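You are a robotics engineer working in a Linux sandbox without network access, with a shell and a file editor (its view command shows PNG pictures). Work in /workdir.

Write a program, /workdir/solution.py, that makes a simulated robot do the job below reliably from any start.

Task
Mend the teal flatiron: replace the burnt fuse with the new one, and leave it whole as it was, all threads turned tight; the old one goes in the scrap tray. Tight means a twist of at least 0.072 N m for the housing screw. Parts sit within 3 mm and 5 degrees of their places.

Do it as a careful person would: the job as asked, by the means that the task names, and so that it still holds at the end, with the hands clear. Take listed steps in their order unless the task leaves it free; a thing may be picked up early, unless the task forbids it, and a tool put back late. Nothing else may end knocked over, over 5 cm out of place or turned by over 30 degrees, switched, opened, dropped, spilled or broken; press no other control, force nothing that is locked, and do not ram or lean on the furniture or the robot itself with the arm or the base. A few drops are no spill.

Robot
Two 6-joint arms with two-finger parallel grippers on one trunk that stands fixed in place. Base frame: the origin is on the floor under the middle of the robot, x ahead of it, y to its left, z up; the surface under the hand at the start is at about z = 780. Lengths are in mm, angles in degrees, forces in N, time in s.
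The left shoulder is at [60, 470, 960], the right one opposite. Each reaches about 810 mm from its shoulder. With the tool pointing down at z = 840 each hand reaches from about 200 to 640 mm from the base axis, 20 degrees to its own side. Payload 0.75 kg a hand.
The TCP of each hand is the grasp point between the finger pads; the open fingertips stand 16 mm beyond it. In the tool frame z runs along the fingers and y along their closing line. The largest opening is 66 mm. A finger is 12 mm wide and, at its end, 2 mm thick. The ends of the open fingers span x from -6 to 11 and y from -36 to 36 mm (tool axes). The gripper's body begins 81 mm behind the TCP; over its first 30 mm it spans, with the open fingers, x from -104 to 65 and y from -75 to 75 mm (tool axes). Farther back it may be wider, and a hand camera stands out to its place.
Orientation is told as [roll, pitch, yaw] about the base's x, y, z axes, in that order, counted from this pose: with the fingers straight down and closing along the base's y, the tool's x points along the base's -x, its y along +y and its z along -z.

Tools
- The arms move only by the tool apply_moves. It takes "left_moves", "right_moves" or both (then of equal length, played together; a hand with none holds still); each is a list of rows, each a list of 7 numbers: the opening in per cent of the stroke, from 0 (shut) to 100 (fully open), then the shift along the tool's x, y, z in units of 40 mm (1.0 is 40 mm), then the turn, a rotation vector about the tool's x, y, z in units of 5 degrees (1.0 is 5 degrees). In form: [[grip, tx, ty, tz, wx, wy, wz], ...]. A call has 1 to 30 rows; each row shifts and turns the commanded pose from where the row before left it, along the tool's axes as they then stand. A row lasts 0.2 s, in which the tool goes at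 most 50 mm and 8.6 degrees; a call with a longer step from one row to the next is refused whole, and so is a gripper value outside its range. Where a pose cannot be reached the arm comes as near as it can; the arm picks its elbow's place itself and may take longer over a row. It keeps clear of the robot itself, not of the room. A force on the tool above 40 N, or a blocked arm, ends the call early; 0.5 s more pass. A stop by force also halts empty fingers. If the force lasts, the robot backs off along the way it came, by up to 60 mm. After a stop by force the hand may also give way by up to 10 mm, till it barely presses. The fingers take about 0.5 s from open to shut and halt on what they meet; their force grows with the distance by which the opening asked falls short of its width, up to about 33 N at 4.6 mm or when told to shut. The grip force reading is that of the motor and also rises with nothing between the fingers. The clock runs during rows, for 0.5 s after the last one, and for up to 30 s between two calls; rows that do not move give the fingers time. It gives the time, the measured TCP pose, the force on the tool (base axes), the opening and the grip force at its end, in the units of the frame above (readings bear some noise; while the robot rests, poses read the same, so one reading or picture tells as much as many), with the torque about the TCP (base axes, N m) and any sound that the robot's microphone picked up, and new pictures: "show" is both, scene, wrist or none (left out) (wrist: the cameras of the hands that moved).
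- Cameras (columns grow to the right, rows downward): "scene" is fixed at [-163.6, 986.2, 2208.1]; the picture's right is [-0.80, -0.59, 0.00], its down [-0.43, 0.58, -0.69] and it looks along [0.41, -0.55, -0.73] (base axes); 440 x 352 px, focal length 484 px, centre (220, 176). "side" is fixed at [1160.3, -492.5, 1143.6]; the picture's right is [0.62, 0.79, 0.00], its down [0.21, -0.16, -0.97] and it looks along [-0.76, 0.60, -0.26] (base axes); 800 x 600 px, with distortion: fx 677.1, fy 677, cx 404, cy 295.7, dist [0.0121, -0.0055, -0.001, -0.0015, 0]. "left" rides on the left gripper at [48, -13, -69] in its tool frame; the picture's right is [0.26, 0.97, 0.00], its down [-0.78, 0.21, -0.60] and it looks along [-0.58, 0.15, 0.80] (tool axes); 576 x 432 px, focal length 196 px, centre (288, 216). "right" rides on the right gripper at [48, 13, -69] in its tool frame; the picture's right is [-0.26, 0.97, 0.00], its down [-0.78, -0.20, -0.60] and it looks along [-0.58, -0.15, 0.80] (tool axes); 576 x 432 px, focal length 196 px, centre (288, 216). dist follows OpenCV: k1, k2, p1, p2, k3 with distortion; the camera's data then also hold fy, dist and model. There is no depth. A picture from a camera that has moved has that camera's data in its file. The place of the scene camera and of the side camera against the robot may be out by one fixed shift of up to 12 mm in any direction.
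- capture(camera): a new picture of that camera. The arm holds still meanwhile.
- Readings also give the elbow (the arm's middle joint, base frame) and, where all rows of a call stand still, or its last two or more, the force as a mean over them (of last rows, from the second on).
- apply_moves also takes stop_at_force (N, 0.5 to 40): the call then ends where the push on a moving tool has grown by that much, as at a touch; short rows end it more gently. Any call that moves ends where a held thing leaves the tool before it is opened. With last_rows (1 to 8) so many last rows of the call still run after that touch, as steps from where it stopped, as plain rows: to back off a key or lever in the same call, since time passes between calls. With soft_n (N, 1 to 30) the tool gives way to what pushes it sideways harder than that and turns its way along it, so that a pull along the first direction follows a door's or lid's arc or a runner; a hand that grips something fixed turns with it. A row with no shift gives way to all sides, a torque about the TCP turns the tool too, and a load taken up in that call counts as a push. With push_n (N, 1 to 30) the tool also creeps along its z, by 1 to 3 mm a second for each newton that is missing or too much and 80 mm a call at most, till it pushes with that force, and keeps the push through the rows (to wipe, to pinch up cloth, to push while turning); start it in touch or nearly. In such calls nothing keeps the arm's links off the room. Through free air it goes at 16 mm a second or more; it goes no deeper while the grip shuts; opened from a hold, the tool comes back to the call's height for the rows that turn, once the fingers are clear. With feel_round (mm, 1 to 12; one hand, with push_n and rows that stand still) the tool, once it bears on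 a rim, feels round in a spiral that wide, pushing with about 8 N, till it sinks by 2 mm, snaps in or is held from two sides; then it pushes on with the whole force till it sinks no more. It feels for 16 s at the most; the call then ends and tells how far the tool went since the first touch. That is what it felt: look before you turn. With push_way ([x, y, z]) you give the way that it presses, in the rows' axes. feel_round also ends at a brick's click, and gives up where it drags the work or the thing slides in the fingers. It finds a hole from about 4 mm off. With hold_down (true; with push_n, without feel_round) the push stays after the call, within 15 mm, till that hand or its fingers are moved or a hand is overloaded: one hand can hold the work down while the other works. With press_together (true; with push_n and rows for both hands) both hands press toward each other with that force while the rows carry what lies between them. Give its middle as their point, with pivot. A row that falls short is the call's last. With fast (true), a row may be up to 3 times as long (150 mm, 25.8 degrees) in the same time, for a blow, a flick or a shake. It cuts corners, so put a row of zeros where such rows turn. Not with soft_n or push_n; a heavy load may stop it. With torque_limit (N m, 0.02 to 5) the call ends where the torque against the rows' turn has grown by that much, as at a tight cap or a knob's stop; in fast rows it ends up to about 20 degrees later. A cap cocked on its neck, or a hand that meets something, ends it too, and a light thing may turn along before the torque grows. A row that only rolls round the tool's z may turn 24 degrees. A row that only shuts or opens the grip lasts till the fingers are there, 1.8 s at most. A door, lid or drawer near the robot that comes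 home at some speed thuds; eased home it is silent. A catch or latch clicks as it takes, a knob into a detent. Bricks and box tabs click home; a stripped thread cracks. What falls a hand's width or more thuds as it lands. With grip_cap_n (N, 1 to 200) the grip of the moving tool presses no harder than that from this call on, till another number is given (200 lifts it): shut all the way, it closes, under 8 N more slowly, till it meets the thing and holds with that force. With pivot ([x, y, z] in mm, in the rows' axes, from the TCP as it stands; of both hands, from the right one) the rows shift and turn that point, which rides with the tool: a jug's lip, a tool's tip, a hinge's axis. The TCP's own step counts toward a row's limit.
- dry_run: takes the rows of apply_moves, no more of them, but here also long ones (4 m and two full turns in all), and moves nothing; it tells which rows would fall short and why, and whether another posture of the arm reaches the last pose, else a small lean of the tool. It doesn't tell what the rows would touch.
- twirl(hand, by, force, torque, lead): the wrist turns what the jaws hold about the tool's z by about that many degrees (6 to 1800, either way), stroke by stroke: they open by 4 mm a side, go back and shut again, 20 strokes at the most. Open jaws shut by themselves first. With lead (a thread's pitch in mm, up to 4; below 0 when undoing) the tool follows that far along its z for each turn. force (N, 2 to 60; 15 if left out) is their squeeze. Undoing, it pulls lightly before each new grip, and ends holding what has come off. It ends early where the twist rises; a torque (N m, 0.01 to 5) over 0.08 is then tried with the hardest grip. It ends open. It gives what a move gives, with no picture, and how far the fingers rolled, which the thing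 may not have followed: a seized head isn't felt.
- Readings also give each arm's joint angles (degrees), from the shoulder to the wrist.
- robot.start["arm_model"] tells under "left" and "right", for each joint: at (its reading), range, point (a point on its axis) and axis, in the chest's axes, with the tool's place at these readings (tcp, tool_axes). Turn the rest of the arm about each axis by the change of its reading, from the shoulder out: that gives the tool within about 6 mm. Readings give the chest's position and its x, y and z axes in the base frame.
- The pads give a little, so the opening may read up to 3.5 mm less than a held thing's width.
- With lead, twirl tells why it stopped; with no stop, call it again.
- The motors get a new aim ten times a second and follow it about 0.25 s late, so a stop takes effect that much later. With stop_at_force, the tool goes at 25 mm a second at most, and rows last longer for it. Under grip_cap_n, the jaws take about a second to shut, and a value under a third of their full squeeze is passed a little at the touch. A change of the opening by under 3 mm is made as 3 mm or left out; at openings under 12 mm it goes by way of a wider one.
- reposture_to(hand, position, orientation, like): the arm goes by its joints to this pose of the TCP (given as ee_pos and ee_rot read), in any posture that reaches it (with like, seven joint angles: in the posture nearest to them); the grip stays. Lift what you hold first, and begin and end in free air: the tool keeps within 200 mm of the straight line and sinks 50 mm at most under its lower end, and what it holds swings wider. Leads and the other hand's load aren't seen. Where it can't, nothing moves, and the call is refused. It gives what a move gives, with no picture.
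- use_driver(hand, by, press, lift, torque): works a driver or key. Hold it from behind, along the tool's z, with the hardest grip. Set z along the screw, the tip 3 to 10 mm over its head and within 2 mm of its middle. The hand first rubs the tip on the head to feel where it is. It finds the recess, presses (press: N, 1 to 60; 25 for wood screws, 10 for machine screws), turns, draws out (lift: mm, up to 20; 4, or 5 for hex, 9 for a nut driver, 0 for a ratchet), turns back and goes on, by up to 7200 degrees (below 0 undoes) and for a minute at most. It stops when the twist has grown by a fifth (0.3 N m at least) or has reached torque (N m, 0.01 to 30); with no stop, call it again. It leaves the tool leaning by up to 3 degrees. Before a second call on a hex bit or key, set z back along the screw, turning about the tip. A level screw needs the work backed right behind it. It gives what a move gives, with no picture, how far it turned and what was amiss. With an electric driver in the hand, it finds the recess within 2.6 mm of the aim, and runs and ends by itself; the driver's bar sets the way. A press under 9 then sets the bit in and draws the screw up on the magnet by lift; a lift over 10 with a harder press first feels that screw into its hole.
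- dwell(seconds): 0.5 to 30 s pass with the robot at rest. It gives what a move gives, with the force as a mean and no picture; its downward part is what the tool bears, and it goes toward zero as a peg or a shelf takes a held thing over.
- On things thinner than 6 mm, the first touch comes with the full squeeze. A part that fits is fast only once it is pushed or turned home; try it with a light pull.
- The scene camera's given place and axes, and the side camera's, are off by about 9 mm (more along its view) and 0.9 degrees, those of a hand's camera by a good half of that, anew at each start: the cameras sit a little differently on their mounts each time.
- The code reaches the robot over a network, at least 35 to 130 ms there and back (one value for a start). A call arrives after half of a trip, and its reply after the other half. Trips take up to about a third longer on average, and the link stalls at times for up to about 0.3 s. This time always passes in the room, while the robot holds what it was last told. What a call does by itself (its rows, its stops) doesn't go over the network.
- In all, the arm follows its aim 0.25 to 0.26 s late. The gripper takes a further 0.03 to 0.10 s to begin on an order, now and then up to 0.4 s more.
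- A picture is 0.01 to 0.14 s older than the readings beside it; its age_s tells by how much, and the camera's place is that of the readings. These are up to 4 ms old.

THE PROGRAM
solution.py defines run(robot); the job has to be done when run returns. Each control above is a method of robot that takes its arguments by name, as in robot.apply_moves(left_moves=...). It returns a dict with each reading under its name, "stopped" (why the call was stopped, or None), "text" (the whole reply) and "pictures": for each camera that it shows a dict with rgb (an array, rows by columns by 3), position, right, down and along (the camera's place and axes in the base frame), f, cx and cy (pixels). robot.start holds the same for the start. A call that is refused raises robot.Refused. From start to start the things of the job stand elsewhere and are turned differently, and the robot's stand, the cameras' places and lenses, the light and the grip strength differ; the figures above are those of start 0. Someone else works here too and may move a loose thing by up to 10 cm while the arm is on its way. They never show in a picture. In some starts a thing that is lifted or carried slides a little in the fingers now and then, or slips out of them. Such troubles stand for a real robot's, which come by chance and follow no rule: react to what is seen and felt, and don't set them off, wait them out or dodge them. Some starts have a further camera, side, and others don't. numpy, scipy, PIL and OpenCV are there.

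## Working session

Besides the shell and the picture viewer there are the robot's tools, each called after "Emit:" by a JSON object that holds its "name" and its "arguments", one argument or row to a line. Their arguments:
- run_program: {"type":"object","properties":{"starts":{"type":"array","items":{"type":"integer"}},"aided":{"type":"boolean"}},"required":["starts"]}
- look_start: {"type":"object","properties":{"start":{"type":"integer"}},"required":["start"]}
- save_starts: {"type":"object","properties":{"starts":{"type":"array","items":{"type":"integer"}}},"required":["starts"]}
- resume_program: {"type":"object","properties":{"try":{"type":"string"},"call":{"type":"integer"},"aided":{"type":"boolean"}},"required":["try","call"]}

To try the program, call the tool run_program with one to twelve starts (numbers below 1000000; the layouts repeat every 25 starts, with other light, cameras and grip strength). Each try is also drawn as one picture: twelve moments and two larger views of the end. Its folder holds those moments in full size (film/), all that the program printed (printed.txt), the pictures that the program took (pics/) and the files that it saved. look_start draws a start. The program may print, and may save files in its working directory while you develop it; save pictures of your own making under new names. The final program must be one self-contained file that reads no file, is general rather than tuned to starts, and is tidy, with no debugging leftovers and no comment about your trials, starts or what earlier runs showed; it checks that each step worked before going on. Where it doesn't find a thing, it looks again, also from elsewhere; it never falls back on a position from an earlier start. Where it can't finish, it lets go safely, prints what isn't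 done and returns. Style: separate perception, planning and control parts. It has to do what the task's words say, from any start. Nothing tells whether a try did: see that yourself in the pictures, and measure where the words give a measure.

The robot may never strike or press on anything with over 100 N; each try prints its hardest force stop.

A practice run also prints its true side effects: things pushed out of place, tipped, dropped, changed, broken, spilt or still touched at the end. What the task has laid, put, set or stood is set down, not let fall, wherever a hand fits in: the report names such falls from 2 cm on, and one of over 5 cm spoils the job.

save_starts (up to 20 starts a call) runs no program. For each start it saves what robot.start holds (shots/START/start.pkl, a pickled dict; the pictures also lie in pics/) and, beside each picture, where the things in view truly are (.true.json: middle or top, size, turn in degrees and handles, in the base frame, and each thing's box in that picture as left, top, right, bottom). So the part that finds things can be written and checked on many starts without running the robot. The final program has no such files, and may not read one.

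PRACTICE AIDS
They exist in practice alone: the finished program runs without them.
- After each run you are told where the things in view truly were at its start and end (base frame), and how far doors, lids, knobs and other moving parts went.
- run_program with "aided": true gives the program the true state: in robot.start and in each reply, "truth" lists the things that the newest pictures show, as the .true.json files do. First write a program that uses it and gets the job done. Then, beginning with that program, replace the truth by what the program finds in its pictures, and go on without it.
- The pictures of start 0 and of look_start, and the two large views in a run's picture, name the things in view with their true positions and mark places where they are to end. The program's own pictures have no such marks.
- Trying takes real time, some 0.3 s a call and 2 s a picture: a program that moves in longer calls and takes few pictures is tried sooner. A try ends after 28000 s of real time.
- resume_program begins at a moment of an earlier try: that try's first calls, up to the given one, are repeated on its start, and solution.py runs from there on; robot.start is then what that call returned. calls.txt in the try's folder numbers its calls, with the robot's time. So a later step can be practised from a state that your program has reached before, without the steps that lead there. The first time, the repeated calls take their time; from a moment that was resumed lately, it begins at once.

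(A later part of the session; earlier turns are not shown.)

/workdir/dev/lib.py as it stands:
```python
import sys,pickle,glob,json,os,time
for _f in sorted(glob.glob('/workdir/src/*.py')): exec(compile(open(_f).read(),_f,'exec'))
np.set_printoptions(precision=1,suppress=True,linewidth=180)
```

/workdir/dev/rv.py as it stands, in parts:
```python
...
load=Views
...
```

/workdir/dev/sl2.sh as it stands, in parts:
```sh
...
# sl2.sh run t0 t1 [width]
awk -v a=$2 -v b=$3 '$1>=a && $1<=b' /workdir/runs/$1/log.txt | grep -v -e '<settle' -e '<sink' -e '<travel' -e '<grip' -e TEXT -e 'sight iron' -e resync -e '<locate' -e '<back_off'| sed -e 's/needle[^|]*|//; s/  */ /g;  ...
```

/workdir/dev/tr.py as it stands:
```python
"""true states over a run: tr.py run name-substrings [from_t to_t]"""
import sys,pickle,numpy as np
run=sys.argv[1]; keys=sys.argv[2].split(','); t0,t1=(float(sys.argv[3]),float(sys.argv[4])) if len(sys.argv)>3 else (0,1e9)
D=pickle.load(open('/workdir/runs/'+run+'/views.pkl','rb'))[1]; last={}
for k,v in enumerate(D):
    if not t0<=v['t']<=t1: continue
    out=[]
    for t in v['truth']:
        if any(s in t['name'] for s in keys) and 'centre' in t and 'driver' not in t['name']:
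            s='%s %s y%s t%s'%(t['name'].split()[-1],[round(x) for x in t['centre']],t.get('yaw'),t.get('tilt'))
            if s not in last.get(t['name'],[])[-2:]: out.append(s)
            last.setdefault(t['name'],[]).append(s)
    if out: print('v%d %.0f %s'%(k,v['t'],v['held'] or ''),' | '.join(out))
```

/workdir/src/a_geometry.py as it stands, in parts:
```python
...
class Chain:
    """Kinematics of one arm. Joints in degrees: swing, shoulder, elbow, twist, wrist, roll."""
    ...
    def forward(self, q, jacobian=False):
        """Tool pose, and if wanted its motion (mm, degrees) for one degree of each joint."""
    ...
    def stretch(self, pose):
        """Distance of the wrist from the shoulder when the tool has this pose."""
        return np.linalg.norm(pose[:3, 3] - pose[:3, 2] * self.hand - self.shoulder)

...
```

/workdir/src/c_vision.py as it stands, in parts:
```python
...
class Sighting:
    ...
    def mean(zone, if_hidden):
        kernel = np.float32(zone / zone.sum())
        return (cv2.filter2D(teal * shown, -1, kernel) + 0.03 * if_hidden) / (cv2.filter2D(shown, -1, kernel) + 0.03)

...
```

```bash
cd /workdir && n=$(grep -n "== x new fuse" runs/061_start173/log.txt | head -1 | cut -d: -f1); tail -n +$n runs/061_start173/log.txt | grep -v "resync\|cands\|travel\|back_off\|recover" | cut -c1-200 | head -100 | grep -v "sight iron\|<settle" | tail -62
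```

```text
1320.5  650   sight new fuse q0.19 n148 d [  2.8  -4.3   0.1 -12.2 -24.7 -10. ] sd [0.2 0.5 0.5 2.5 1.9 1.3]
1320.5  650   sight new fuse q0.19 n158 d [ 0.7 -0.5 -0.7 -2.2 -1.9 -0.7] sd [0.2 0.3 0.7 2.6 2.2 1.3]
1320.5  650   sight new fuse q0.17 n145 d [ 0.3  1.3  1.   5.   6.5 -5.3] sd [0.3 0.3 0.4 1.7 2.3 1.3]
1320.5  650   sight new fuse q0.21 n137 d [-0.3  0.4  0.2  2.   1.4  0.6] sd [0.4 0.3 0.4 1.8 2.4 1.4]
1320.5  650   sight new fuse q0.24 n73 d [-6.1  3.8  0.7 17.5  1.1 -9.1] sd [0.9 1.  0.7 2.8 3.9 3.8]
1320.5  650   sight new fuse q0.31 n67 d [-1.1  1.2  0.5  1.2  0.5 -4.9] sd [1.1 1.  0.6 2.8 3.7 4.8]
1320.5  650   sight new fuse q0.15 n82 d [ 1.2 -1.5  3.2 -1.5  7.  19.2] sd [0.5 1.2 1.4 4.1 4.  2. ]
1320.5  650   sight new fuse q0.20 n81 d [ 0.3  1.   1.2 -0.1 -2.9  1.7] sd [0.6 1.2 1.7 4.6 4.6 1.9]
1320.5  650  <seek_fallen True [535.1 -40.7 796.7] [ 564.8 -106.2  783.6] y-65.7 t4.2 askew True (cpu 12.4)
1320.5  650 >bring new fuse [[360.7  88.6 789. ] y91.4 t0.1,[364.1 -52.9 789.3] y-88.6 t0.1] [[-0.   0.1 30. ]]
1320.5  650  <carry [move(grip(right lean 32 w 11.5 hd -90) -> [364.1 -52.9 789.3] y-88.6 t0.1),True] 
1320.5  650   >pick new fuse grip(right lean 32 w 11.5 hd -90)
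1320.5  650    >close_on new fuse grip(right lean 32 w 11.5 hd -90)
1337.7  653      VIEW 92 right 
1337.7  653      sight new fuse q0.90 n57 d [ 0.2 -0.1 -0.8 -0.1  0.   0.5] sd [0.1 0.5 0.7 0.4 0.4 0.7]
1337.7  653     <locate new fuse [535.3 -40.8 796. ] [ 565.5 -106.1  782.9] y-65.3 t4.3 
1340.2  656     VIEW 93 right 
1340.2  656     sight new fuse q0.73 n57 d [ 0.9  0.3 -0.   0.  -0.  -0.4] sd [0.2 0.6 0.6 0.4 0.4 0.6]
1343.5  659     <sink [-2.30,False] [531.8 -40.6 811. ] e[-0.1  0.4 -2.3 -0.2 -0.   0.3] F[2.2 0.9 1.8] tz 0.051 gap 27.0 
1349.0  664     <grip [0,3] [529.8 -42.5 809.2]  F[-2.5 -2.6  2. ] tz 0.007 gap 11.0 
1351.9  666  <pick [529.7 -43.7 877.8]  F[-0.4 -2.2 -2.3] tz -0.028 gap 11.0 
1356.6  668 >insert new fuse [3,[-70.80,0,12.90]] [-141.6    0.     0. ] y180.0 t0.0 [0. 0. 0.]
1356.6  669   VIEW 94 right new fuse [355, 12, 848] y90.0 t2
1356.6  669   sight new fuse q0.47 n33 d [ 0.5 -0.2  0.3 -0.8  4.4 -0.1] sd [0.3 1.3 1.  1.7 1.6 1.5]
1356.6  669   sight new fuse q0.83 n29 d [ 3.  -0.   4.5  0.2 -2.3  0.3] sd [0.3 1.3 0.8 1.4 2.4 1.1]
1356.6  669  <weigh_up [-0.2 -2.5 -4.2 -2.3 -0.1 -0.3] F[-0.2 -0.2  0.2] 
1372.5  683  <thread [354.4  18.5 824.6] e[-1.2  0.3  0.8 -0.1  0.3  0.5] F[-1.8 -5.2  4.7] tz -0.023 gap 10.7 focus e[-1.2  0.4  0.8 -0.1  0.3  0.5] 
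1373.6  684  <sink [3.83,True] [354.8  18.8 824.6] e[-0.8  0.7  3.8 -0.   0.   0.4] F[-3.1 -7.   9.3] tz -0.047 gap 10.7 
1375.8  686 >insert new fuse [3,[-70.80,0,12.90]] [-141.6    0.     0. ] y180.0 t0.0 [0. 0. 0.]
1375.8  687   VIEW 95 right new fuse [351, 12, 822] y90.0 t1| needle [406, 411, 826] y-179.0 t12
1375.8  687   sight new fuse q0.76 n28 d [ 0.3 -0.1 -0.2 -0.3 -0.   0.1] sd [0.3 1.1 0.8 1.2 1.7 0.9]
1375.8  687  <weigh_up [-0.1 -0.2  0.2 -0.   0.3 -0.1] F[ 0.4 -1.9 -2.4] 
1389.4  700  <thread [355.3  19.1 824.6] e[-0.1  0.9  0.6 -0.8 -0.1  0.1] F[-3.  -6.4  5.8] tz -0.025 gap 10.7 focus e[-0.   0.7  0.7 -0.8 -0.1  0.1] 
1392.4  703  <sink [2.86,True] [356.8  18.9 823.8] e[ 1.4  0.6  2.9 -0.4 -0.3 -0.7] F[ 0.3 -0.3  9.9] tz -0.006 gap 10.7 
1394.7  704  <press [17] [358.2  21.3 823.2]  F[-2.4 -3.9 15.8] tz -0.025 gap 10.7 
1396.9  705  <press [23] [358.6  22.2 823.2]  F[-4.7 -8.3 21.4] tz -0.098 gap 10.7 
1399.2  706  <press [29] [360.1  25.1 823.2]  F[ -6.9 -12.3  27.8] tz -0.118 gap 10.7 
1401.7  708 >insert new fuse [3,[-70.80,0,12.90]] [-141.6    0.     0. ] y180.0 t0.0 [-0.6  0.5  0. ]
1401.7  709   VIEW 96 right skirt [372, 302, 810] y0.0 t0| soleplate [356, 75, 822] y91.0 t0
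1401.7  709   sight new fuse q0.78 n28 d [ 0.4 -0.1 -0.2  0.   0.3  0.4] sd [0.3 1.1 0.7 1.2 1.7 0.9]
1401.7  709  <weigh_up [-0.1 -0.4  0.2  0.3 -0.  -0.4] F[ 1.6  4.4 -2.4] 
1409.2  716  <thread [354.5  19.9 824.6] e[ 0.2  1.1  0.5 -0.3 -0.8  0. ] F[-3.9 -7.1  7.7] tz -0.043 gap 10.7 focus e[ 0.4  1.   0.6 -0.3 -0.8  0. ] 
1410.2  717  <sink [3.35,True] [354.8  20.1 824.5] e[ 0.4  1.2  3.4 -0.5 -0.4  0.4] F[-3.6 -3.6 13.5] tz -0.024 gap 10.7 
1412.4  718  <press [17] [357.3  23.  823.6]  F[-3.8 -5.2 14.5] tz -0.083 gap 10.7 
1414.6  719  <press [23] [359.   25.3 823. ]  F[-5.3 -8.1 20.9] tz 0.049 gap 10.7 
1416.8  720  <press [29] [360.6  26.3 822.8]  F[ -9.3 -14.4  29.3] tz 0.040 gap 10.7 
1419.4  722 >insert new fuse [3,[-70.80,0,12.90]] [-141.6    0.     0. ] y180.0 t0.0 [ 0.1 -1.1  0. ]
1419.4  723   VIEW 97 right new fuse [349, 13, 823] y90.0 t3| needle [407, 411, 826] y-180.0 t13| scrap tray [432, -204, 805] y31.0 t0
1419.4  723   sight new fuse q0.72 n30 d [ 0.3 -0.   0.1 -0.   1.7  0.1] sd [0.3 1.1 0.7 1.2 1.7 1. ]
1419.4  723  <weigh_up [-0.1 -0.7 -0.4  1.7 -0.  -0.1] F[ 2.2  5.  -1.7] 
1426.8  730  <thread [354.4  18.6 824.5] e[ 0.1  1.3  0.8 -0.6  0.3 -0.1] F[-0.5 -2.6  5. ] tz 0.018 gap 10.7 focus e[ 0.   1.1  0.7 -0.6  0.3 -0.1] 
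1428.8  732  <sink [3.64,True] [355.   19.  824.4] e[ 0.6  1.6  3.6 -0.9  0.2  0.4] F[-2.6 -5.7  8.9] tz 0.010 gap 10.7 
1431.1  734 >insert new fuse [3,[-70.80,0,12.90]] [-141.6    0.     0. ] y180.0 t0.0 [0.8 1.  0. ]
1431.1  735   VIEW 98 right new fuse [351, 13, 824] y90.0 t1
1431.1  735   sight new fuse q0.76 n30 d [-0.1 -0.   0.1  0.1 -0.1 -0.2] sd [0.3 1.1 0.7 1.2 1.7 0.9]
1431.1  735  <weigh_up [-0.   0.1 -0.1 -0.1 -0.1  0.2] F[ 2.5  6.2 -2. ] 
1439.6  743  <thread [355.5  20.6 824.6] e[ 0.4  1.1  0.9 -0.1 -0.   0. ] F[-0.3 -2.3  5.6] tz 0.003 gap 10.7 focus e[ 0.4  1.1  0.9 -0.1 -0.   0. ] 
1441.7  745  <sink [3.78,True] [355.6  20.6 824.5] e[ 0.5  1.2  3.8 -0.3 -0.1  0.3] F[-2.7 -4.7  9. ] tz -0.043 gap 10.7 
1443.9  747 >insert new fuse [3,[-70.80,0,12.90]] [-141.6    0.     0. ] y180.0 t0.0 [-1.5 -0.3  0. ]
1443.9  748   VIEW 99 right new fuse [351, 14, 822] y90.0 t1| needle [407, 411, 826] y-180.0 t14
1443.9  748   sight new fuse q0.78 n30 d [-0.1 -0.   0.1  0.1 -0.  -0.1] sd [0.3 1.1 0.7 1.2 1.7 0.9]
1443.9  748  <weigh_up [-0.   0.1 -0.1 -0.  -0.1  0.1] F[ 2.3  5.8 -2. ] 
```

```bash
cd /workdir && for f in runs/058_*/log.txt runs/061_*/log.txt; do x=$(grep -o ">pick [a-z]* fuse grip.*\|>insert new fuse\|Mishap.*\(fuse\|get hold\).*" $f | sed 's/>pick //; s/ fuse grip//; s/>insert new fuse/I/; s/Mishap the /M:/' | uniq -c | awk '{$1=($1>1?$1"x":""); print}' | head -9 | tr '\n' ';' | cut -c1-330); [ -n "$x" ] && echo "${f:5:12} $x"; done
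```

```text
058_start125  burnt(right lean 0 w 35.0 hd -0); new(right lean 0 w 35.0 hd -0); I;
058_start127  burnt(right lean 0 w 35.0 hd -0); new(right lean 0 w 35.0 hd 180); I;
058_start129  burnt(right lean 0 w 35.0 hd -0); new(right lean 20 w 35.0 hd 180); I;
058_start130  burnt(right lean 8 w 35.0 hd 180); new(left lean 14 w 35.0 hd 180);13x I; M:new fuse does not go in; new(left lean 0 w 35.0 hd -0); I;
058_start133  burnt(left lean 38 w 11.5 hd 90); burnt(right lean 20 w 35.0 hd 180); new(left lean 8 w 35.0 hd 180); I;
058_start135  burnt(right lean 0 w 35.0 hd -0); new(right lean 26 w 35.0 hd 180); I;
058_start147  burnt(left lean 32 w 35.0 hd -0); burnt(right lean 32 w 11.5 hd 90); new(left lean 0 w 35.0 hd -0); I;
061_start151  burnt(right lean 0 w 35.0 hd -0); M:burnt fuse slipped from the fingers; burnt(right lean 8 w 35.0 hd -0); M:fingers did not get hold; burnt(right lean 8 w 35.0 hd -0); M:fingers did not get hold; burnt(right lean 8 w 35.0 hd -0); M:fingers did not get hold; burnt(right lean 8 w 35.0 hd -0);
061_start153  M:fingers did not get hold;
061_start154  burnt(right lean 0 w 35.0 hd -0); M:burnt fuse slipped from the fingers; burnt(right lean 14 w 35.0 hd -0); new(right lean 20 w 35.0 hd 180); I;
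061_start160  burnt(right lean 0 w 35.0 hd -0); new(right lean 0 w 35.0 hd -0); M:new fuse slipped from the fingers; new(right lean 0 w 35.0 hd -0); I;
061_start166  burnt(right lean 8 w 35.0 hd 180); new(right lean 8 w 35.0 hd -0); I;
061_start173  burnt(right lean 0 w 35.0 hd -0); M:burnt fuse slipped from the fingers; burnt(right lean 14 w 35.0 hd -0); new(left lean 14 w 35.0 hd -0); M:new fuse is not where it had been; new(right lean 32 w 11.5 hd -90);13x I; M:new fuse does not go in; new(right lean 0 w 35.0 hd -0);
```

```bash
cd /workdir && n=$(grep -n "== x new fuse" runs/061_start173/log.txt | head -1 | cut -d: -f1); tail -n +$n runs/061_start173/log.txt | grep -v "resync\|cands\|back_off\|recover" | cut -c1-200 | head -12; python dev/tr.py 061_start173 "new fuse" 0 1340 | cut -c1-150;  grep -n "new fuse" runs/061_start173/log.txt | head -5 | cut -c1-200
```

```text
1280.4  633 == x new fuse 0 wall 2115
1280.4  633 >bring new fuse [[360.8  88.9 789.3] y91.6 t0.1,[364.9 -52.7 789.1] y-88.4 t0.1] [[-0. -0. 30.]]
1280.4  633  <carry [move(grip(left lean 14 w 35.0 hd -0) -> [360.8  88.9 789.3] y91.6 t0.1),True] 
1280.4  633   >pick new fuse grip(left lean 14 w 35.0 hd -0)
1280.4  633    >close_on new fuse grip(left lean 14 w 35.0 hd -0)
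1287.9  635      <travel right [ 308.5 -491.6 1080.2] e[-1.5  1.9  0.2 -0.  -0.2  0.2] F[-0.1  0.3 -0.8] tz 0.030 gap 47.8 
1298.4  638      <travel left [465.6  -5.7 855.1] e[ 0.8  1.  -1.8 -0.1  0.2  0.2] F[ 0.8 -0.8 -0.8] tz -0.037 gap 48.1 
1298.4  639      VIEW 88 left new fuse [525, -48, 801] y114.0 t0
1298.4  639      sight new fuse q0.01 n57 d [ 1.9 -0.6  0.1  0.  -0.  -0.2] sd [2.  1.9 1.  0.4 0.4 3. ]
1298.4  639      seek new fuse False
1298.4  639      ** Mishap the new fuse is not where it had been
1302.3  641  <travel left [435.9  27.3 948.9] e[-2.   2.4 -0.8  0.1  0.4 -0.1] F[0.4 0.1 0.3] tz 0.019 gap 66.1 
v0 11  fuse [455, -14, 800] y147.0 t0
v88 1298  fuse [525, -48, 801] y114.0 t0
3:   0.0    0 == find the iron, the new fuse and the scrap tray wall 0
97: 163.6   67 >search new fuse [ 414.8 -110.1  789.6] 170
103: 177.9   73  seek new fuse True [464.7  -6.7 794.9] y147.2
108: 184.4   76 VIEW 22 right new fuse [455, -14, 800] y147.0 t0
703:1280.4  633 == x new fuse 0 wall 2115
```

```bash
cd /workdir && n=$(grep -n "== fit the new" runs/058_start130/log.txt | head -1 | cut -d: -f1); tail -n +$n runs/058_start130/log.txt | grep -v "resync\|cands\|back_off\|recover\|travel\|<settle" | cut -c1-190 | head -44 | tail -40
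```

```text
1038.1  507    >close_on new fuse grip(left lean 14 w 35.0 hd 180)
1053.8  513      VIEW 71 left 
1053.8  513      sight new fuse q0.85 n57 d [ 0.1 -1.6  0.5 -0.  -0.   0. ] sd [0.5 0.2 0.8 0.4 0.4 1.1]
1053.8  513     <locate new fuse [457.4 -14.3 793.4] [499.9 -70.9 775.1] y-53.2 t0.0 
1056.1  516     VIEW 72 left 
1056.1  516     sight new fuse q0.90 n60 d [-0.1 -0.1  0.9 -0.  -0.  -0. ] sd [0.5 0.2 0.6 0.4 0.4 0.9]
1059.2  519     <sink [-0.47,False] [455.9 -13.5 810.4] e[-1.5  0.9 -0.5  0.6  0.4 -0.1] F[-1.6  2.6  1.2] tz 0.009 gap 48.3 
1064.5  524     <grip [0,3] [456.7 -15.2 807.9]  F[-5.   6.   0.1] tz 0.014 gap 35.0 
1067.1  526  <pick [456.8 -14.  857.5]  F[-1.3 -0.2 -2.4] tz 0.026 gap 35.0 
1074.6  528 >insert new fuse [3,[-70.80,0,12.90]] [0. 0. 0.] y-0.0 t0.0 [0. 0. 0.]
1074.6  529   VIEW 73 left new fuse [354, 60, 847] y91.0 t1
1074.6  529   sight new fuse q0.57 n52 d [-0.1 -0.5  3.9  0.3 -0.1  0.5] sd [0.7 0.2 0.7 1.4 3.8 1.4]
1074.6  529  <weigh_up [ 0.6 -0.1 -3.9  0.1  0.2 -0.5] F[0.1 2.  0. ] 
1074.6  529  sight iron q0.59 n469 d [ 0.6  1.1 -0.1 -0.   0.   0. ] sd [0.1 0.1 0.2 0.1 0.1 0.1]
1081.9  535  <thread [351.6  62.3 821.2] e[-0.2  0.1 -0.7 -0.2  0.1  0. ] F[-0.3  1.8  7.5] tz -0.017 gap 35.0 focus e[-0.2  0.  -0.7 -0.2  0.1  0. ] 
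1082.9  536  <sink [2.16,True] [351.7  62.2 821.1] e[-0.1 -0.   2.2 -0.3  0.   0. ] F[-1.7  2.8 10.9] tz 0.006 gap 35.0 
1085.1  537  <press [17] [352.   61.9 821. ]  F[-4.5  6.5 17.3] tz 0.046 gap 35.0 
1087.4  538  <press [23] [352.5  61.7 821.1]  F[-6.3  9.2 22.8] tz 0.035 gap 35.0 
1089.6  539  <press [29] [352.6  61.5 821. ]  F[-7.2 10.6 29. ] tz 0.111 gap 35.0 
1091.9  541 >insert new fuse [3,[-70.80,0,12.90]] [0. 0. 0.] y-0.0 t0.0 [0. 0. 0.]
1091.9  542   VIEW 74 left skirt [513, 401, 812] y90.0 t0| new fuse [356, 61, 822] y90.0 t1| needle [302, 348, 825] y-86.0 t0| burnt fuse [414, -189, 804] y89.0 t0| soleplate [356, 118, 822]
1091.9  542   sight new fuse q0.72 n49 d [-0.1 -0.2  0.1 -0.4  0.2 -0.2] sd [0.7 0.2 0.7 1.4 1.9 1.4]
1091.9  542  <weigh_up [ 0.1 -0.  -0.1 -0.2 -0.4  0.2] F[ 0.3  1.2 -2.8] 
1091.9  542  sight iron q0.51 n415 d [ 1.  -0.9 -0.  -0.   0.  -0.3] sd [0.1 0.1 0.1 0.1 0.1 0.1]
1098.1  548  <thread [352.   62.5 821.5] e[ 0.2  0.2 -0.3  0.3  0.2  0.1] F[-1.7  3.8  4.6] tz -0.017 gap 35.0 focus e[ 0.1  0.2 -0.3  0.3  0.2  0.1] 
1100.1  550  <sink [2.59,True] [352.3  62.  821.4] e[ 0.5 -0.3  2.6  0.2  0.2  0. ] F[-0.6  2.5 13. ] tz 0.032 gap 35.0 
1102.3  551  <press [17] [352.5  61.7 821.2]  F[-3.   4.  16.9] tz 0.124 gap 35.0 
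1104.5  552  <press [23] [352.8  61.3 821.1]  F[-5.7  8.1 22.5] tz 0.172 gap 35.0 
1106.7  553  <press [29] [352.9  61.1 821.1]  F[-7.9 11.3 29.1] tz 0.194 gap 35.0 
1108.9  555 >insert new fuse [3,[-70.80,0,12.90]] [0. 0. 0.] y-0.0 t0.0 [-0.6  0.5  0. ]
1108.9  556   VIEW 75 left new fuse [356, 62, 821] y90.0 t1| heel rest [371, -78, 835] y0.0 t0
1108.9  556   sight new fuse q0.72 n49 d [ 0.   0.1 -0.1  0.2 -0.1  0.1] sd [0.7 0.2 0.7 1.4 1.9 1.4]
1108.9  556  <weigh_up [-0.1 -0.   0.1  0.1  0.2 -0.1] F[ 0.1 -0.7 -2.6] 
1108.9  556  sight iron q0.51 n409 d [ 1.1 -1.2 -0.1  0.   0.  -0.5] sd [0.1 0.1 0.1 0.1 0.1 0.1]
1116.0  563  <thread [351.9  62.3 821.4] e[ 0.7 -0.5 -0.4  0.6  0.2  0.2] F[-2.3  2.7  4.1] tz -0.010 gap 35.0 focus e[ 0.6 -0.3 -0.4  0.6  0.2  0.2] 
1117.1  564  <sink [2.50,True] [351.9  62.3 821.4] e[ 0.7 -0.5  2.5  0.6  0.2  0.3] F[-1.4  2.2  8.2] tz -0.012 gap 35.0 
1119.2  565  <press [17] [352.4  61.4 821.3]  F[-1.9  3.2 17.5] tz 0.101 gap 35.0 
1121.4  566  <press [23] [352.6  61.2 821.2]  F[-2.7  4.2 22.8] tz 0.154 gap 35.0 
1123.6  567  <press [29] [352.7  61.1 821.1]  F[-5.5  8.2 29.2] tz 0.168 gap 35.0 
1125.8  569 >insert new fuse [3,[-70.80,0,12.90]] [0. 0. 0.] y-0.0 t0.0 [ 0.1 -1.1  0. ]
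```

```bash
cd /workdir && n=$(grep -n "does not go in" runs/061_start173/log.txt | head -1 | cut -d: -f1); tail -n +$n runs/061_start173/log.txt | grep -v "resync\|cands\|back_off\|recover\|travel\|<settle" | cut -c1-200 | head -44 | tail -22;  python dev/tr.py 061_start173 "soleplate" 1000 2600 | cut -c1-150 | head
```

```text
1618.8  906  <pick [435.7 -56.8 859.5]  F[-1.6 -1.7 -2. ] tz 0.019 gap 34.8 
1626.0  908 >insert new fuse [3,[-70.80,0,12.90]] [0. 0. 0.] y0.0 t0.0 [0. 0. 0.]
1626.0  909   VIEW 111 right new fuse [353, 14, 844] y-89.0 t1
1626.0  909   sight new fuse q0.66 n52 d [-0.1  1.   0.5  0.9 -0.1  0. ] sd [0.3 0.2 0.8 1.5 1.7 0.9]
1626.0  909  <weigh_up [-0.7 -0.1 -0.4  0.1  0.9 -0. ] F[-1.8 -2.6 -0.7] 
1626.0  909  sight iron q0.48 n234 d [ 3.4  4.6  0.1  0.1 -0.   0.2] sd [0.3 0.2 0.3 0.2 0.2 0.2]
1639.6  921  <thread [362.4  14.8 826.8] e[ 0.1  0.7  1.1 -0.   0.1  0.1] F[-5.2 -8.5  7.3] tz -0.071 gap 34.8 focus e[ 0.1  0.7  1.1 -0.   0.1  0.1] 
1640.6  922  <sink [3.97,True] [362.4  14.9 826.7] e[ 0.2  0.9  4.  -0.   0.   0.2] F[-0.6 -0.4 12.8] tz -0.085 gap 34.8 
1642.7  924 >insert new fuse [3,[-70.80,0,12.90]] [0. 0. 0.] y0.0 t0.0 [0. 0. 0.]
1642.7  925   VIEW 112 right housing [462, 413, 846] y180.0 t0| new fuse [353, 12, 821] y-89.0 t1
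1642.7  925   sight new fuse q0.67 n52 d [-0.1 -0.1  0.1 -0.8  0.1 -0. ] sd [0.4 0.2 0.8 1.6 1.8 1. ]
1642.7  925  <weigh_up [-0.1 -0.  -0.2 -0.1 -0.8  0. ] F[ 1.3  2.8 -1.3] 
1642.7  925  sight iron q0.33 n235 d [ 2.9  3.  -0.4  0.1 -0.2  0.2] sd [0.4 0.3 0.3 0.2 0.2 0.2]
1650.0  932  <thread [362.4  14.2 826.6] e[ 0.1  0.3  1.1 -1.   0.2  0. ] F[-3.4 -5.4  6.9] tz 0.032 gap 34.8 focus e[ 0.1 -0.1  1.  -1.   0.2  0. ] 
1651.0  933  <sink [4.07,True] [362.5  14.3 826.6] e[ 0.2  0.3  4.1 -0.9  0.2  0. ] F[-4.2 -5.8  8.2] tz -0.020 gap 34.8 
1653.1  935 >insert new fuse [3,[-70.80,0,12.90]] [0. 0. 0.] y0.0 t0.0 [-0.6  0.5  0. ]
1653.1  936   VIEW 113 right new fuse [354, 13, 821] y-89.0 t1
1653.1  936   sight new fuse q0.62 n52 d [-0.  -0.   0.1  0.   0.   0.1] sd [0.4 0.2 0.9 1.6 1.8 1. ]
1653.1  936  <weigh_up [ 0.  -0.  -0.1 -0.   0.  -0.1] F[ 4.   7.2 -1.2] 
1653.1  936  sight iron q0.28 n232 d [ 2.4  2.8 -0.9  0.2 -0.1  0.3] sd [0.4 0.3 0.3 0.2 0.2 0.2]
1662.8  945  <thread [362.3  15.4 826.5] e[ 0.5  1.   1.   0.5  0.  -0.1] F[1.3 0.2 7.5] tz -0.030 gap 34.8 focus e[ 0.5  1.1  1.1  0.5  0.  -0.1] 
1663.8  946  <sink [4.03,True] [362.3  15.4 826.5] e[ 0.5  1.   4.   0.5  0.  -0.1] F[ 1.1  1.4 10.1] tz -0.029 gap 34.8 
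v62 1000  soleplate [355, 69, 822] y91.0 t0
v69 1081  soleplate [354, 71, 822] y91.0 t0
v77 1158  soleplate [763, -285, 815] y147.0 t180
v80 1203  soleplate [353, 69, 822] y91.0 t0
v96 1402 new fuse soleplate [356, 75, 822] y91.0 t0
v101 1481 new fuse soleplate [356, 76, 822] y91.0 t0
```

```bash
cd /workdir
grep -h "CURE" runs/061_*/log.txt | awk '{$1="";$2="";print}' | grep -v "tilt \(7\|8\)[0-9] ->" | cut -c1-130 | head -50
```

```text
  CURE rear mid 4.0 lean 16 along -4.3 across -0.1 gap [8.8, 7.8] tilt 24 -> 0
  CURE rear mid 4.0 lean 16 along 3.9 across 4.6 gap [7.8, 7.8] tilt 50 -> 44
  CURE rear low 4.0 lean 16 along 5.9 across -1.2 gap [8.2, 8.2] tilt 44 -> 77
  CURE nose mid 4.0 lean 16 along -5.3 across 1.3 gap [8.4, 8.8] tilt 32 -> 0
  CURE nose mid 1.5 lean 16 along -4.8 across -4.5 gap [8.8, 8.8] tilt 52 -> 39
  CURE nose mid 4.0 lean 16 along -5.9 across -2.1 gap [8.6, 8.6] tilt 39 -> 65
  CURE nose mid 4.0 lean 16 along -7.4 across 0.3 gap [8.6, 0.0] tilt 65 -> 69
  CURE nose low 4.0 lean 16 along -8.9 across 1.2 gap [8.6, 8.6] tilt 69 -> 77
  CURE nose mid 4.0 lean 16 along -4.5 across -2.4 gap [8.1, 8.5] tilt 31 -> 77
  CURE rear mid 4.0 lean 38 along 1.6 across 6.2 gap [3.0, 3.0] tilt 47 -> 74
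  CURE nose high 1.5 lean 16 along -4.2 across -4.2 gap [9.0, 9.0] tilt 45 -> 36
  CURE nose high 4.0 lean 16 along -5.0 across -2.1 gap [8.1, 8.1] tilt 36 -> 77
  CURE rear mid 1.5 lean 22 along 4.2 across 5.3 gap [9.1, 9.1] tilt 50 -> 37
  CURE rear mid 4.0 lean 22 along 5.3 across -3.6 gap [8.2, 8.2] tilt 39 -> 30
  CURE rear high 4.0 lean 22 along 5.2 across -0.9 gap [8.5, 8.6] tilt 30 -> 77
  CURE rear low 4.0 lean 28 along 2.2 across 4.6 gap [8.6, 8.6] tilt 37 -> 31
  CURE rear low 1.5 lean 28 along 3.9 across -3.7 gap [9.3, 9.3] tilt 31 -> 29
  CURE rear mid 4.0 lean 28 along 4.0 across -3.9 gap [8.0, 8.0] tilt 29 -> 31
  CURE rear low 1.5 lean 28 along 4.3 across -2.9 gap [9.0, 8.0] tilt 30 -> 42
  CURE rear low 1.5 lean 28 along 3.3 across 5.0 gap [8.0, 8.0] tilt 42 -> 45
  CURE rear mid 4.0 lean 28 along 4.9 across -3.7 gap [8.0, 8.0] tilt 42 -> 41
  CURE rear high 4.0 lean 28 along 5.5 across -3.5 gap [8.3, 8.3] tilt 40 -> 41
  CURE rear mid 1.5 lean 28 along 5.1 across -3.3 gap [8.0, 8.0] tilt 40 -> 28
  CURE rear mid 4.0 lean 28 along 2.8 across -1.2 gap [8.6, 8.6] tilt 26 -> 0
  CURE rear low 1.5 lean 28 along 3.3 across 5.8 gap [8.0, 8.0] tilt 36 -> 0
  CURE rear low 1.5 lean 28 along 3.6 across 5.0 gap [8.6, 8.6] tilt 38 -> 24
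  CURE rear high 1.5 lean 28 along 3.3 across -0.5 gap [8.6, 9.0] tilt 24 -> 67
  CURE rear low 4.0 lean 28 along 6.3 across 5.4 gap [8.0, 8.0] tilt 67 -> 66
  CURE rear low 1.5 lean 28 along 7.3 across 2.9 gap [8.6, 8.6] tilt 66 -> 87
  CURE nose mid 4.0 lean 16 along -4.3 across 5.0 gap [8.0, 8.0] tilt 50 -> 39
  CURE nose mid 4.0 lean 16 along -5.9 across 0.3 gap [8.0, 8.0] tilt 39 -> 77
  CURE rear mid 4.0 lean 44 along 0.3 across 6.6 gap [8.6, 8.6] tilt 41 -> 41
  CURE rear mid 1.5 lean 44 along 5.7 across 1.6 gap [8.2, 8.2] tilt 41 -> 80
  CURE nose mid 1.5 lean 16 along 3.1 across 3.5 gap [8.2, 8.2] tilt 30 -> 23
  CURE nose mid 4.0 lean 16 along 3.7 across -0.1 gap [8.2, 8.2] tilt 23 -> 83
```

```bash
cd /workdir && cat dev/turns.py | head -30; for r in 125 127 129 130 135; do echo == $r; n=$(grep -n "== turn the nose" runs/058_start$r/log.txt | head -1 | cut -d: -f1); tail -n +$n runs/058_start$r/log.txt | grep "stance(\|resists\|VIEW" | grep -v ">turn_screw" | sed 's/.*VIEW [0-9]* [a-z]*//; s/needle[^|]*//; s/soleplate[^|]*//; s/heel[^|]*//; s/.*<resists \((.*)\) \([A-Za-z]*\).*/R\2/; s/.*<stance stance/\n/' | grep -o "(.*)\|R[TF][a-z]*\|8[45][0-9]\] y[-0-9]*" | tr '\n' ' ' | sed 's/\] y/:/g' | cut -c1-900; echo; done
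```

```text
"""true screw angle over a run: turns.py run"""
import sys,pickle,glob,re,numpy as np
for run in sys.argv[1:]:
    d='/workdir/runs/'+run; D=pickle.load(open(d+'/views.pkl','rb'))[1]; L=open(d+'/log.txt').read().splitlines()
    fing={}; acc={'rear':0,'nose':0}; end=None
    for l in L:
        m=re.search(r'>stand_over (\w+)',l)
        if m: end=m.group(1)
        m=re.search(r'<strokes \[(\d+),([-\d.]+),',l)
        if m: acc[end]-=int(m.group(1))*float(m.group(2))
        m=re.search(r'VIEW (\d+)',l)
        if m: fing[int(m.group(1))]=dict(acc)
    for end,sgn in(('rear',-1),('nose',1)):
        tot=0; last=0; lf=0; out=[]
        for k,v in enumerate(D):
            sp=[t for t in v['truth'] if t['name']=='black skirt' or t['name']=='grey soleplate']
            if sp: ref=sp[0]
            for t in v['truth']:
                if t['name']=='housing screw' and (t['centre'][1]-ref['centre'][1])*sgn>0 and k in fing:
                    a=t['yaw']-ref['yaw']; e=(fing[k][end]-lf)*.8; step=e+(a-last-e+180)%360-180
                    if abs(step)>3 or e: out.append('%d:%.0f/%.0f z%d'%(k,tot+step,fing[k][end],t['centre'][2]))
                    tot+=step; last=a; lf=fing[k][end]
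        print(run,end,' '.join(out))
== 125
(left nose lean 16 to 0 sw 22.5) 854:-101 854:141 852:-89 851:158 850:126 850:123 850:115 RTrue 850:110 850:109 850:108 RTrue (right rear lean 16 to 180 sw 22.5) 855:-94 854:28 850:108 852:137 851:-137 850:-24 850:-100 850:-105 850:108 RFalse RTrue 850:-114 850:108 850:-115 850:108 850:108 RTrue 850:-115 850:108 850:109 

== 127
(left nose lean 16 to 0 sw 22.5) 854:-165 853:70 852:-172 852:-47 851:-167 851:17 850:93 850:73 RTrue 850:61 850:60 850:58 RFalse (left nose lean 16 to 0 sw 22.5) 850:57 RTrue 850:58 850:57 850:57 RTrue (right rear lean 16 to 180 sw 22.5) 855:-130 850:56 854:-26 852:98 851:-173 850:57 851:43 850:-142 850:-150 RTrue 850:-160 850:-160 850:57 RTrue 850:57 

== 129
(left nose lean 16 to 0 sw 22.5) 854:107 853:-118 851:79 851:73 850:-25 RFalse 850:-33 RFalse 850:-35 RTrue 850:-36 850:-42 850:-45 RTrue (right rear lean 16 to 180 sw 22.5) 856:70 850:-47 (right rear lean 16 to 180 sw 22.5) 855:74 854:-172 850:-46 852:-46 850:-46 851:75 850:-46 850:76 850:-46 850:78 850:70 RTrue 850:61 850:-46 850:57 RTrue 850:57 850:-46 850:-46 

== 130
(left nose lean 16 to 0 sw 22.5) 854:142 852:-100 852:-82 850:99 850:20 850:19 RFalse 850:17 RFalse 850:13 RFalse 850:11 850:11 RFalse 850:11 850:13 850:12 RFalse 850:11 RFalse 850:5 850:3 850:2 RTrue (right rear lean 16 to 180 sw 22.5) 855:112 850:2 854:-135 850:3 852:-42 850:3 851:43 850:3 851:-40 850:3 851:-173 850:4 850:94 850:4 850:91 850:90 850:4 850:90 850:4 RTrue 850:87 850:3 850:86 850:3 850:86 850:3 RTrue 850:85 850:3 850:3 850:3 

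== 135
(left nose lean 16 to 0 sw 22.5) 855:33 854:159 852:-78 851:42 850:95 850:27 RFalse 850:20 RFalse 850:19 RFalse 850:19 RTrue 850:17 850:16 850:15 RFalse (left nose lean 16 to 0 sw 22.5) 850:16 850:15 RFalse 850:15 850:14 RFalse 850:14 RTrue 850:15 850:15 850:12 850:10 850:9 RTrue (right rear lean 16 to 180 sw 22.5) 855:110 850:9 854:-128 850:9 852:-37 850:10 852:-164 851:59 850:10 850:97 850:10 850:90 RTrue 850:82 850:78 850:73 RFalse (right rear lean 16 to 180 sw 22.5) 850:73 850:73 RTrue 850:71 850:9 850:10 850:70 850:10 RTrue 850:70 850:70 850:9 850:10 
```

```bash
cd /workdir && cat > dev/t_jit.py <<'EOF'
exec(open('/workdir/dev/rv.py').read())
np.set_printoptions(precision=2,suppress=True,linewidth=200)
rows=[]
for run in sorted(glob.glob('/workdir/runs/058_*')+glob.glob('/workdir/runs/061_*')):
    M=pickle.load(open(run+'/moves.pkl','rb')); V=load(run.split('/')[-1]); ch={s:Chain(V.model[s],np.array([0,0,960.])) for s in ('left','right')}
    for call,side,q0,c0,n,q1,c1,F,aim in M:
        if aim is not None and abs(F[2])<6:
            rows.append(np.r_[ch[side].stretch(ch[side].forward(q0)),F[2],c1-q0,q1-q0,c1-c0])
R=np.array(rows); np.save('/workdir/data/jit.npy',R)
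for j,edges in ((2,(-3,-1.4,-1.0,-.7,-.45,-.2,.05,.3,.6,1,3)),(4,(-3,-1,-.6,-.35,-.15,.05,.25,.5,.9,3))):
  for lo,hi in ((400,545),(545,570),(570,600)):
    print('joint',j,'stretch',lo,hi)
    out=[]
    for a,b in zip(edges,edges[1:]):
        s=R[(R[:,0]>lo)&(R[:,0]<=hi)&(R[:,2+j]>a)&(R[:,2+j]<=b)]
        if len(s)>10: out.append('%.2f:%.2f~%.2f(%d)'%(s[:,2+j].mean(),s[:,8+j].mean(),s[:,8+j].std(),len(s)))
    print('   ',' '.join(out))
EOF
python dev/t_jit.py
```

```text
joint 2 stretch 400 545
    -1.09:-0.28~0.19(45) -0.80:-0.11~0.13(317) -0.56:-0.03~0.08(771) -0.32:0.00~0.07(1548) -0.08:0.05~0.10(992) 0.14:0.18~0.17(325) 0.39:0.33~0.21(71) 0.86:0.58~0.22(12) 1.36:1.19~0.43(111)
joint 2 stretch 545 570
    -1.76:-0.60~0.39(11) -1.12:-0.28~0.27(63) -0.80:-0.11~0.19(293) -0.56:-0.03~0.15(552) -0.33:0.01~0.15(698) -0.09:0.10~0.18(460) 0.17:0.21~0.25(159) 0.42:0.44~0.29(82) 0.81:0.80~0.26(27) 1.56:1.42~0.57(126)
joint 2 stretch 570 600
    -1.79:-0.63~0.58(81) -1.15:-0.22~0.34(200) -0.83:-0.13~0.32(358) -0.56:-0.05~0.32(451) -0.33:0.02~0.27(426) -0.08:0.13~0.34(325) 0.16:0.24~0.43(193) 0.45:0.43~0.42(99) 0.78:0.57~0.46(54) 1.63:1.42~0.65(202)
joint 4 stretch 400 545
    -1.63:-1.30~0.53(209) -0.73:-0.46~0.25(680) -0.48:-0.27~0.21(1128) -0.24:-0.15~0.15(329) -0.05:-0.05~0.13(350) 0.16:0.05~0.13(376) 0.36:0.15~0.18(793) 0.61:0.32~0.23(314) 1.25:0.95~0.59(21)
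joint 4 stretch 545 570
    -1.62:-1.32~0.51(222) -0.75:-0.50~0.29(389) -0.48:-0.29~0.26(581) -0.25:-0.10~0.19(178) -0.05:-0.01~0.14(173) 0.17:0.08~0.17(192) 0.36:0.15~0.21(461) 0.64:0.34~0.28(237) 1.09:0.70~0.28(38)
joint 4 stretch 570 600
    -1.64:-1.26~0.53(257) -0.75:-0.51~0.34(398) -0.48:-0.31~0.30(580) -0.25:-0.16~0.26(147) -0.05:-0.05~0.26(131) 0.17:0.11~0.27(156) 0.37:0.21~0.30(412) 0.65:0.38~0.32(238) 1.18:0.79~0.48(70)
```

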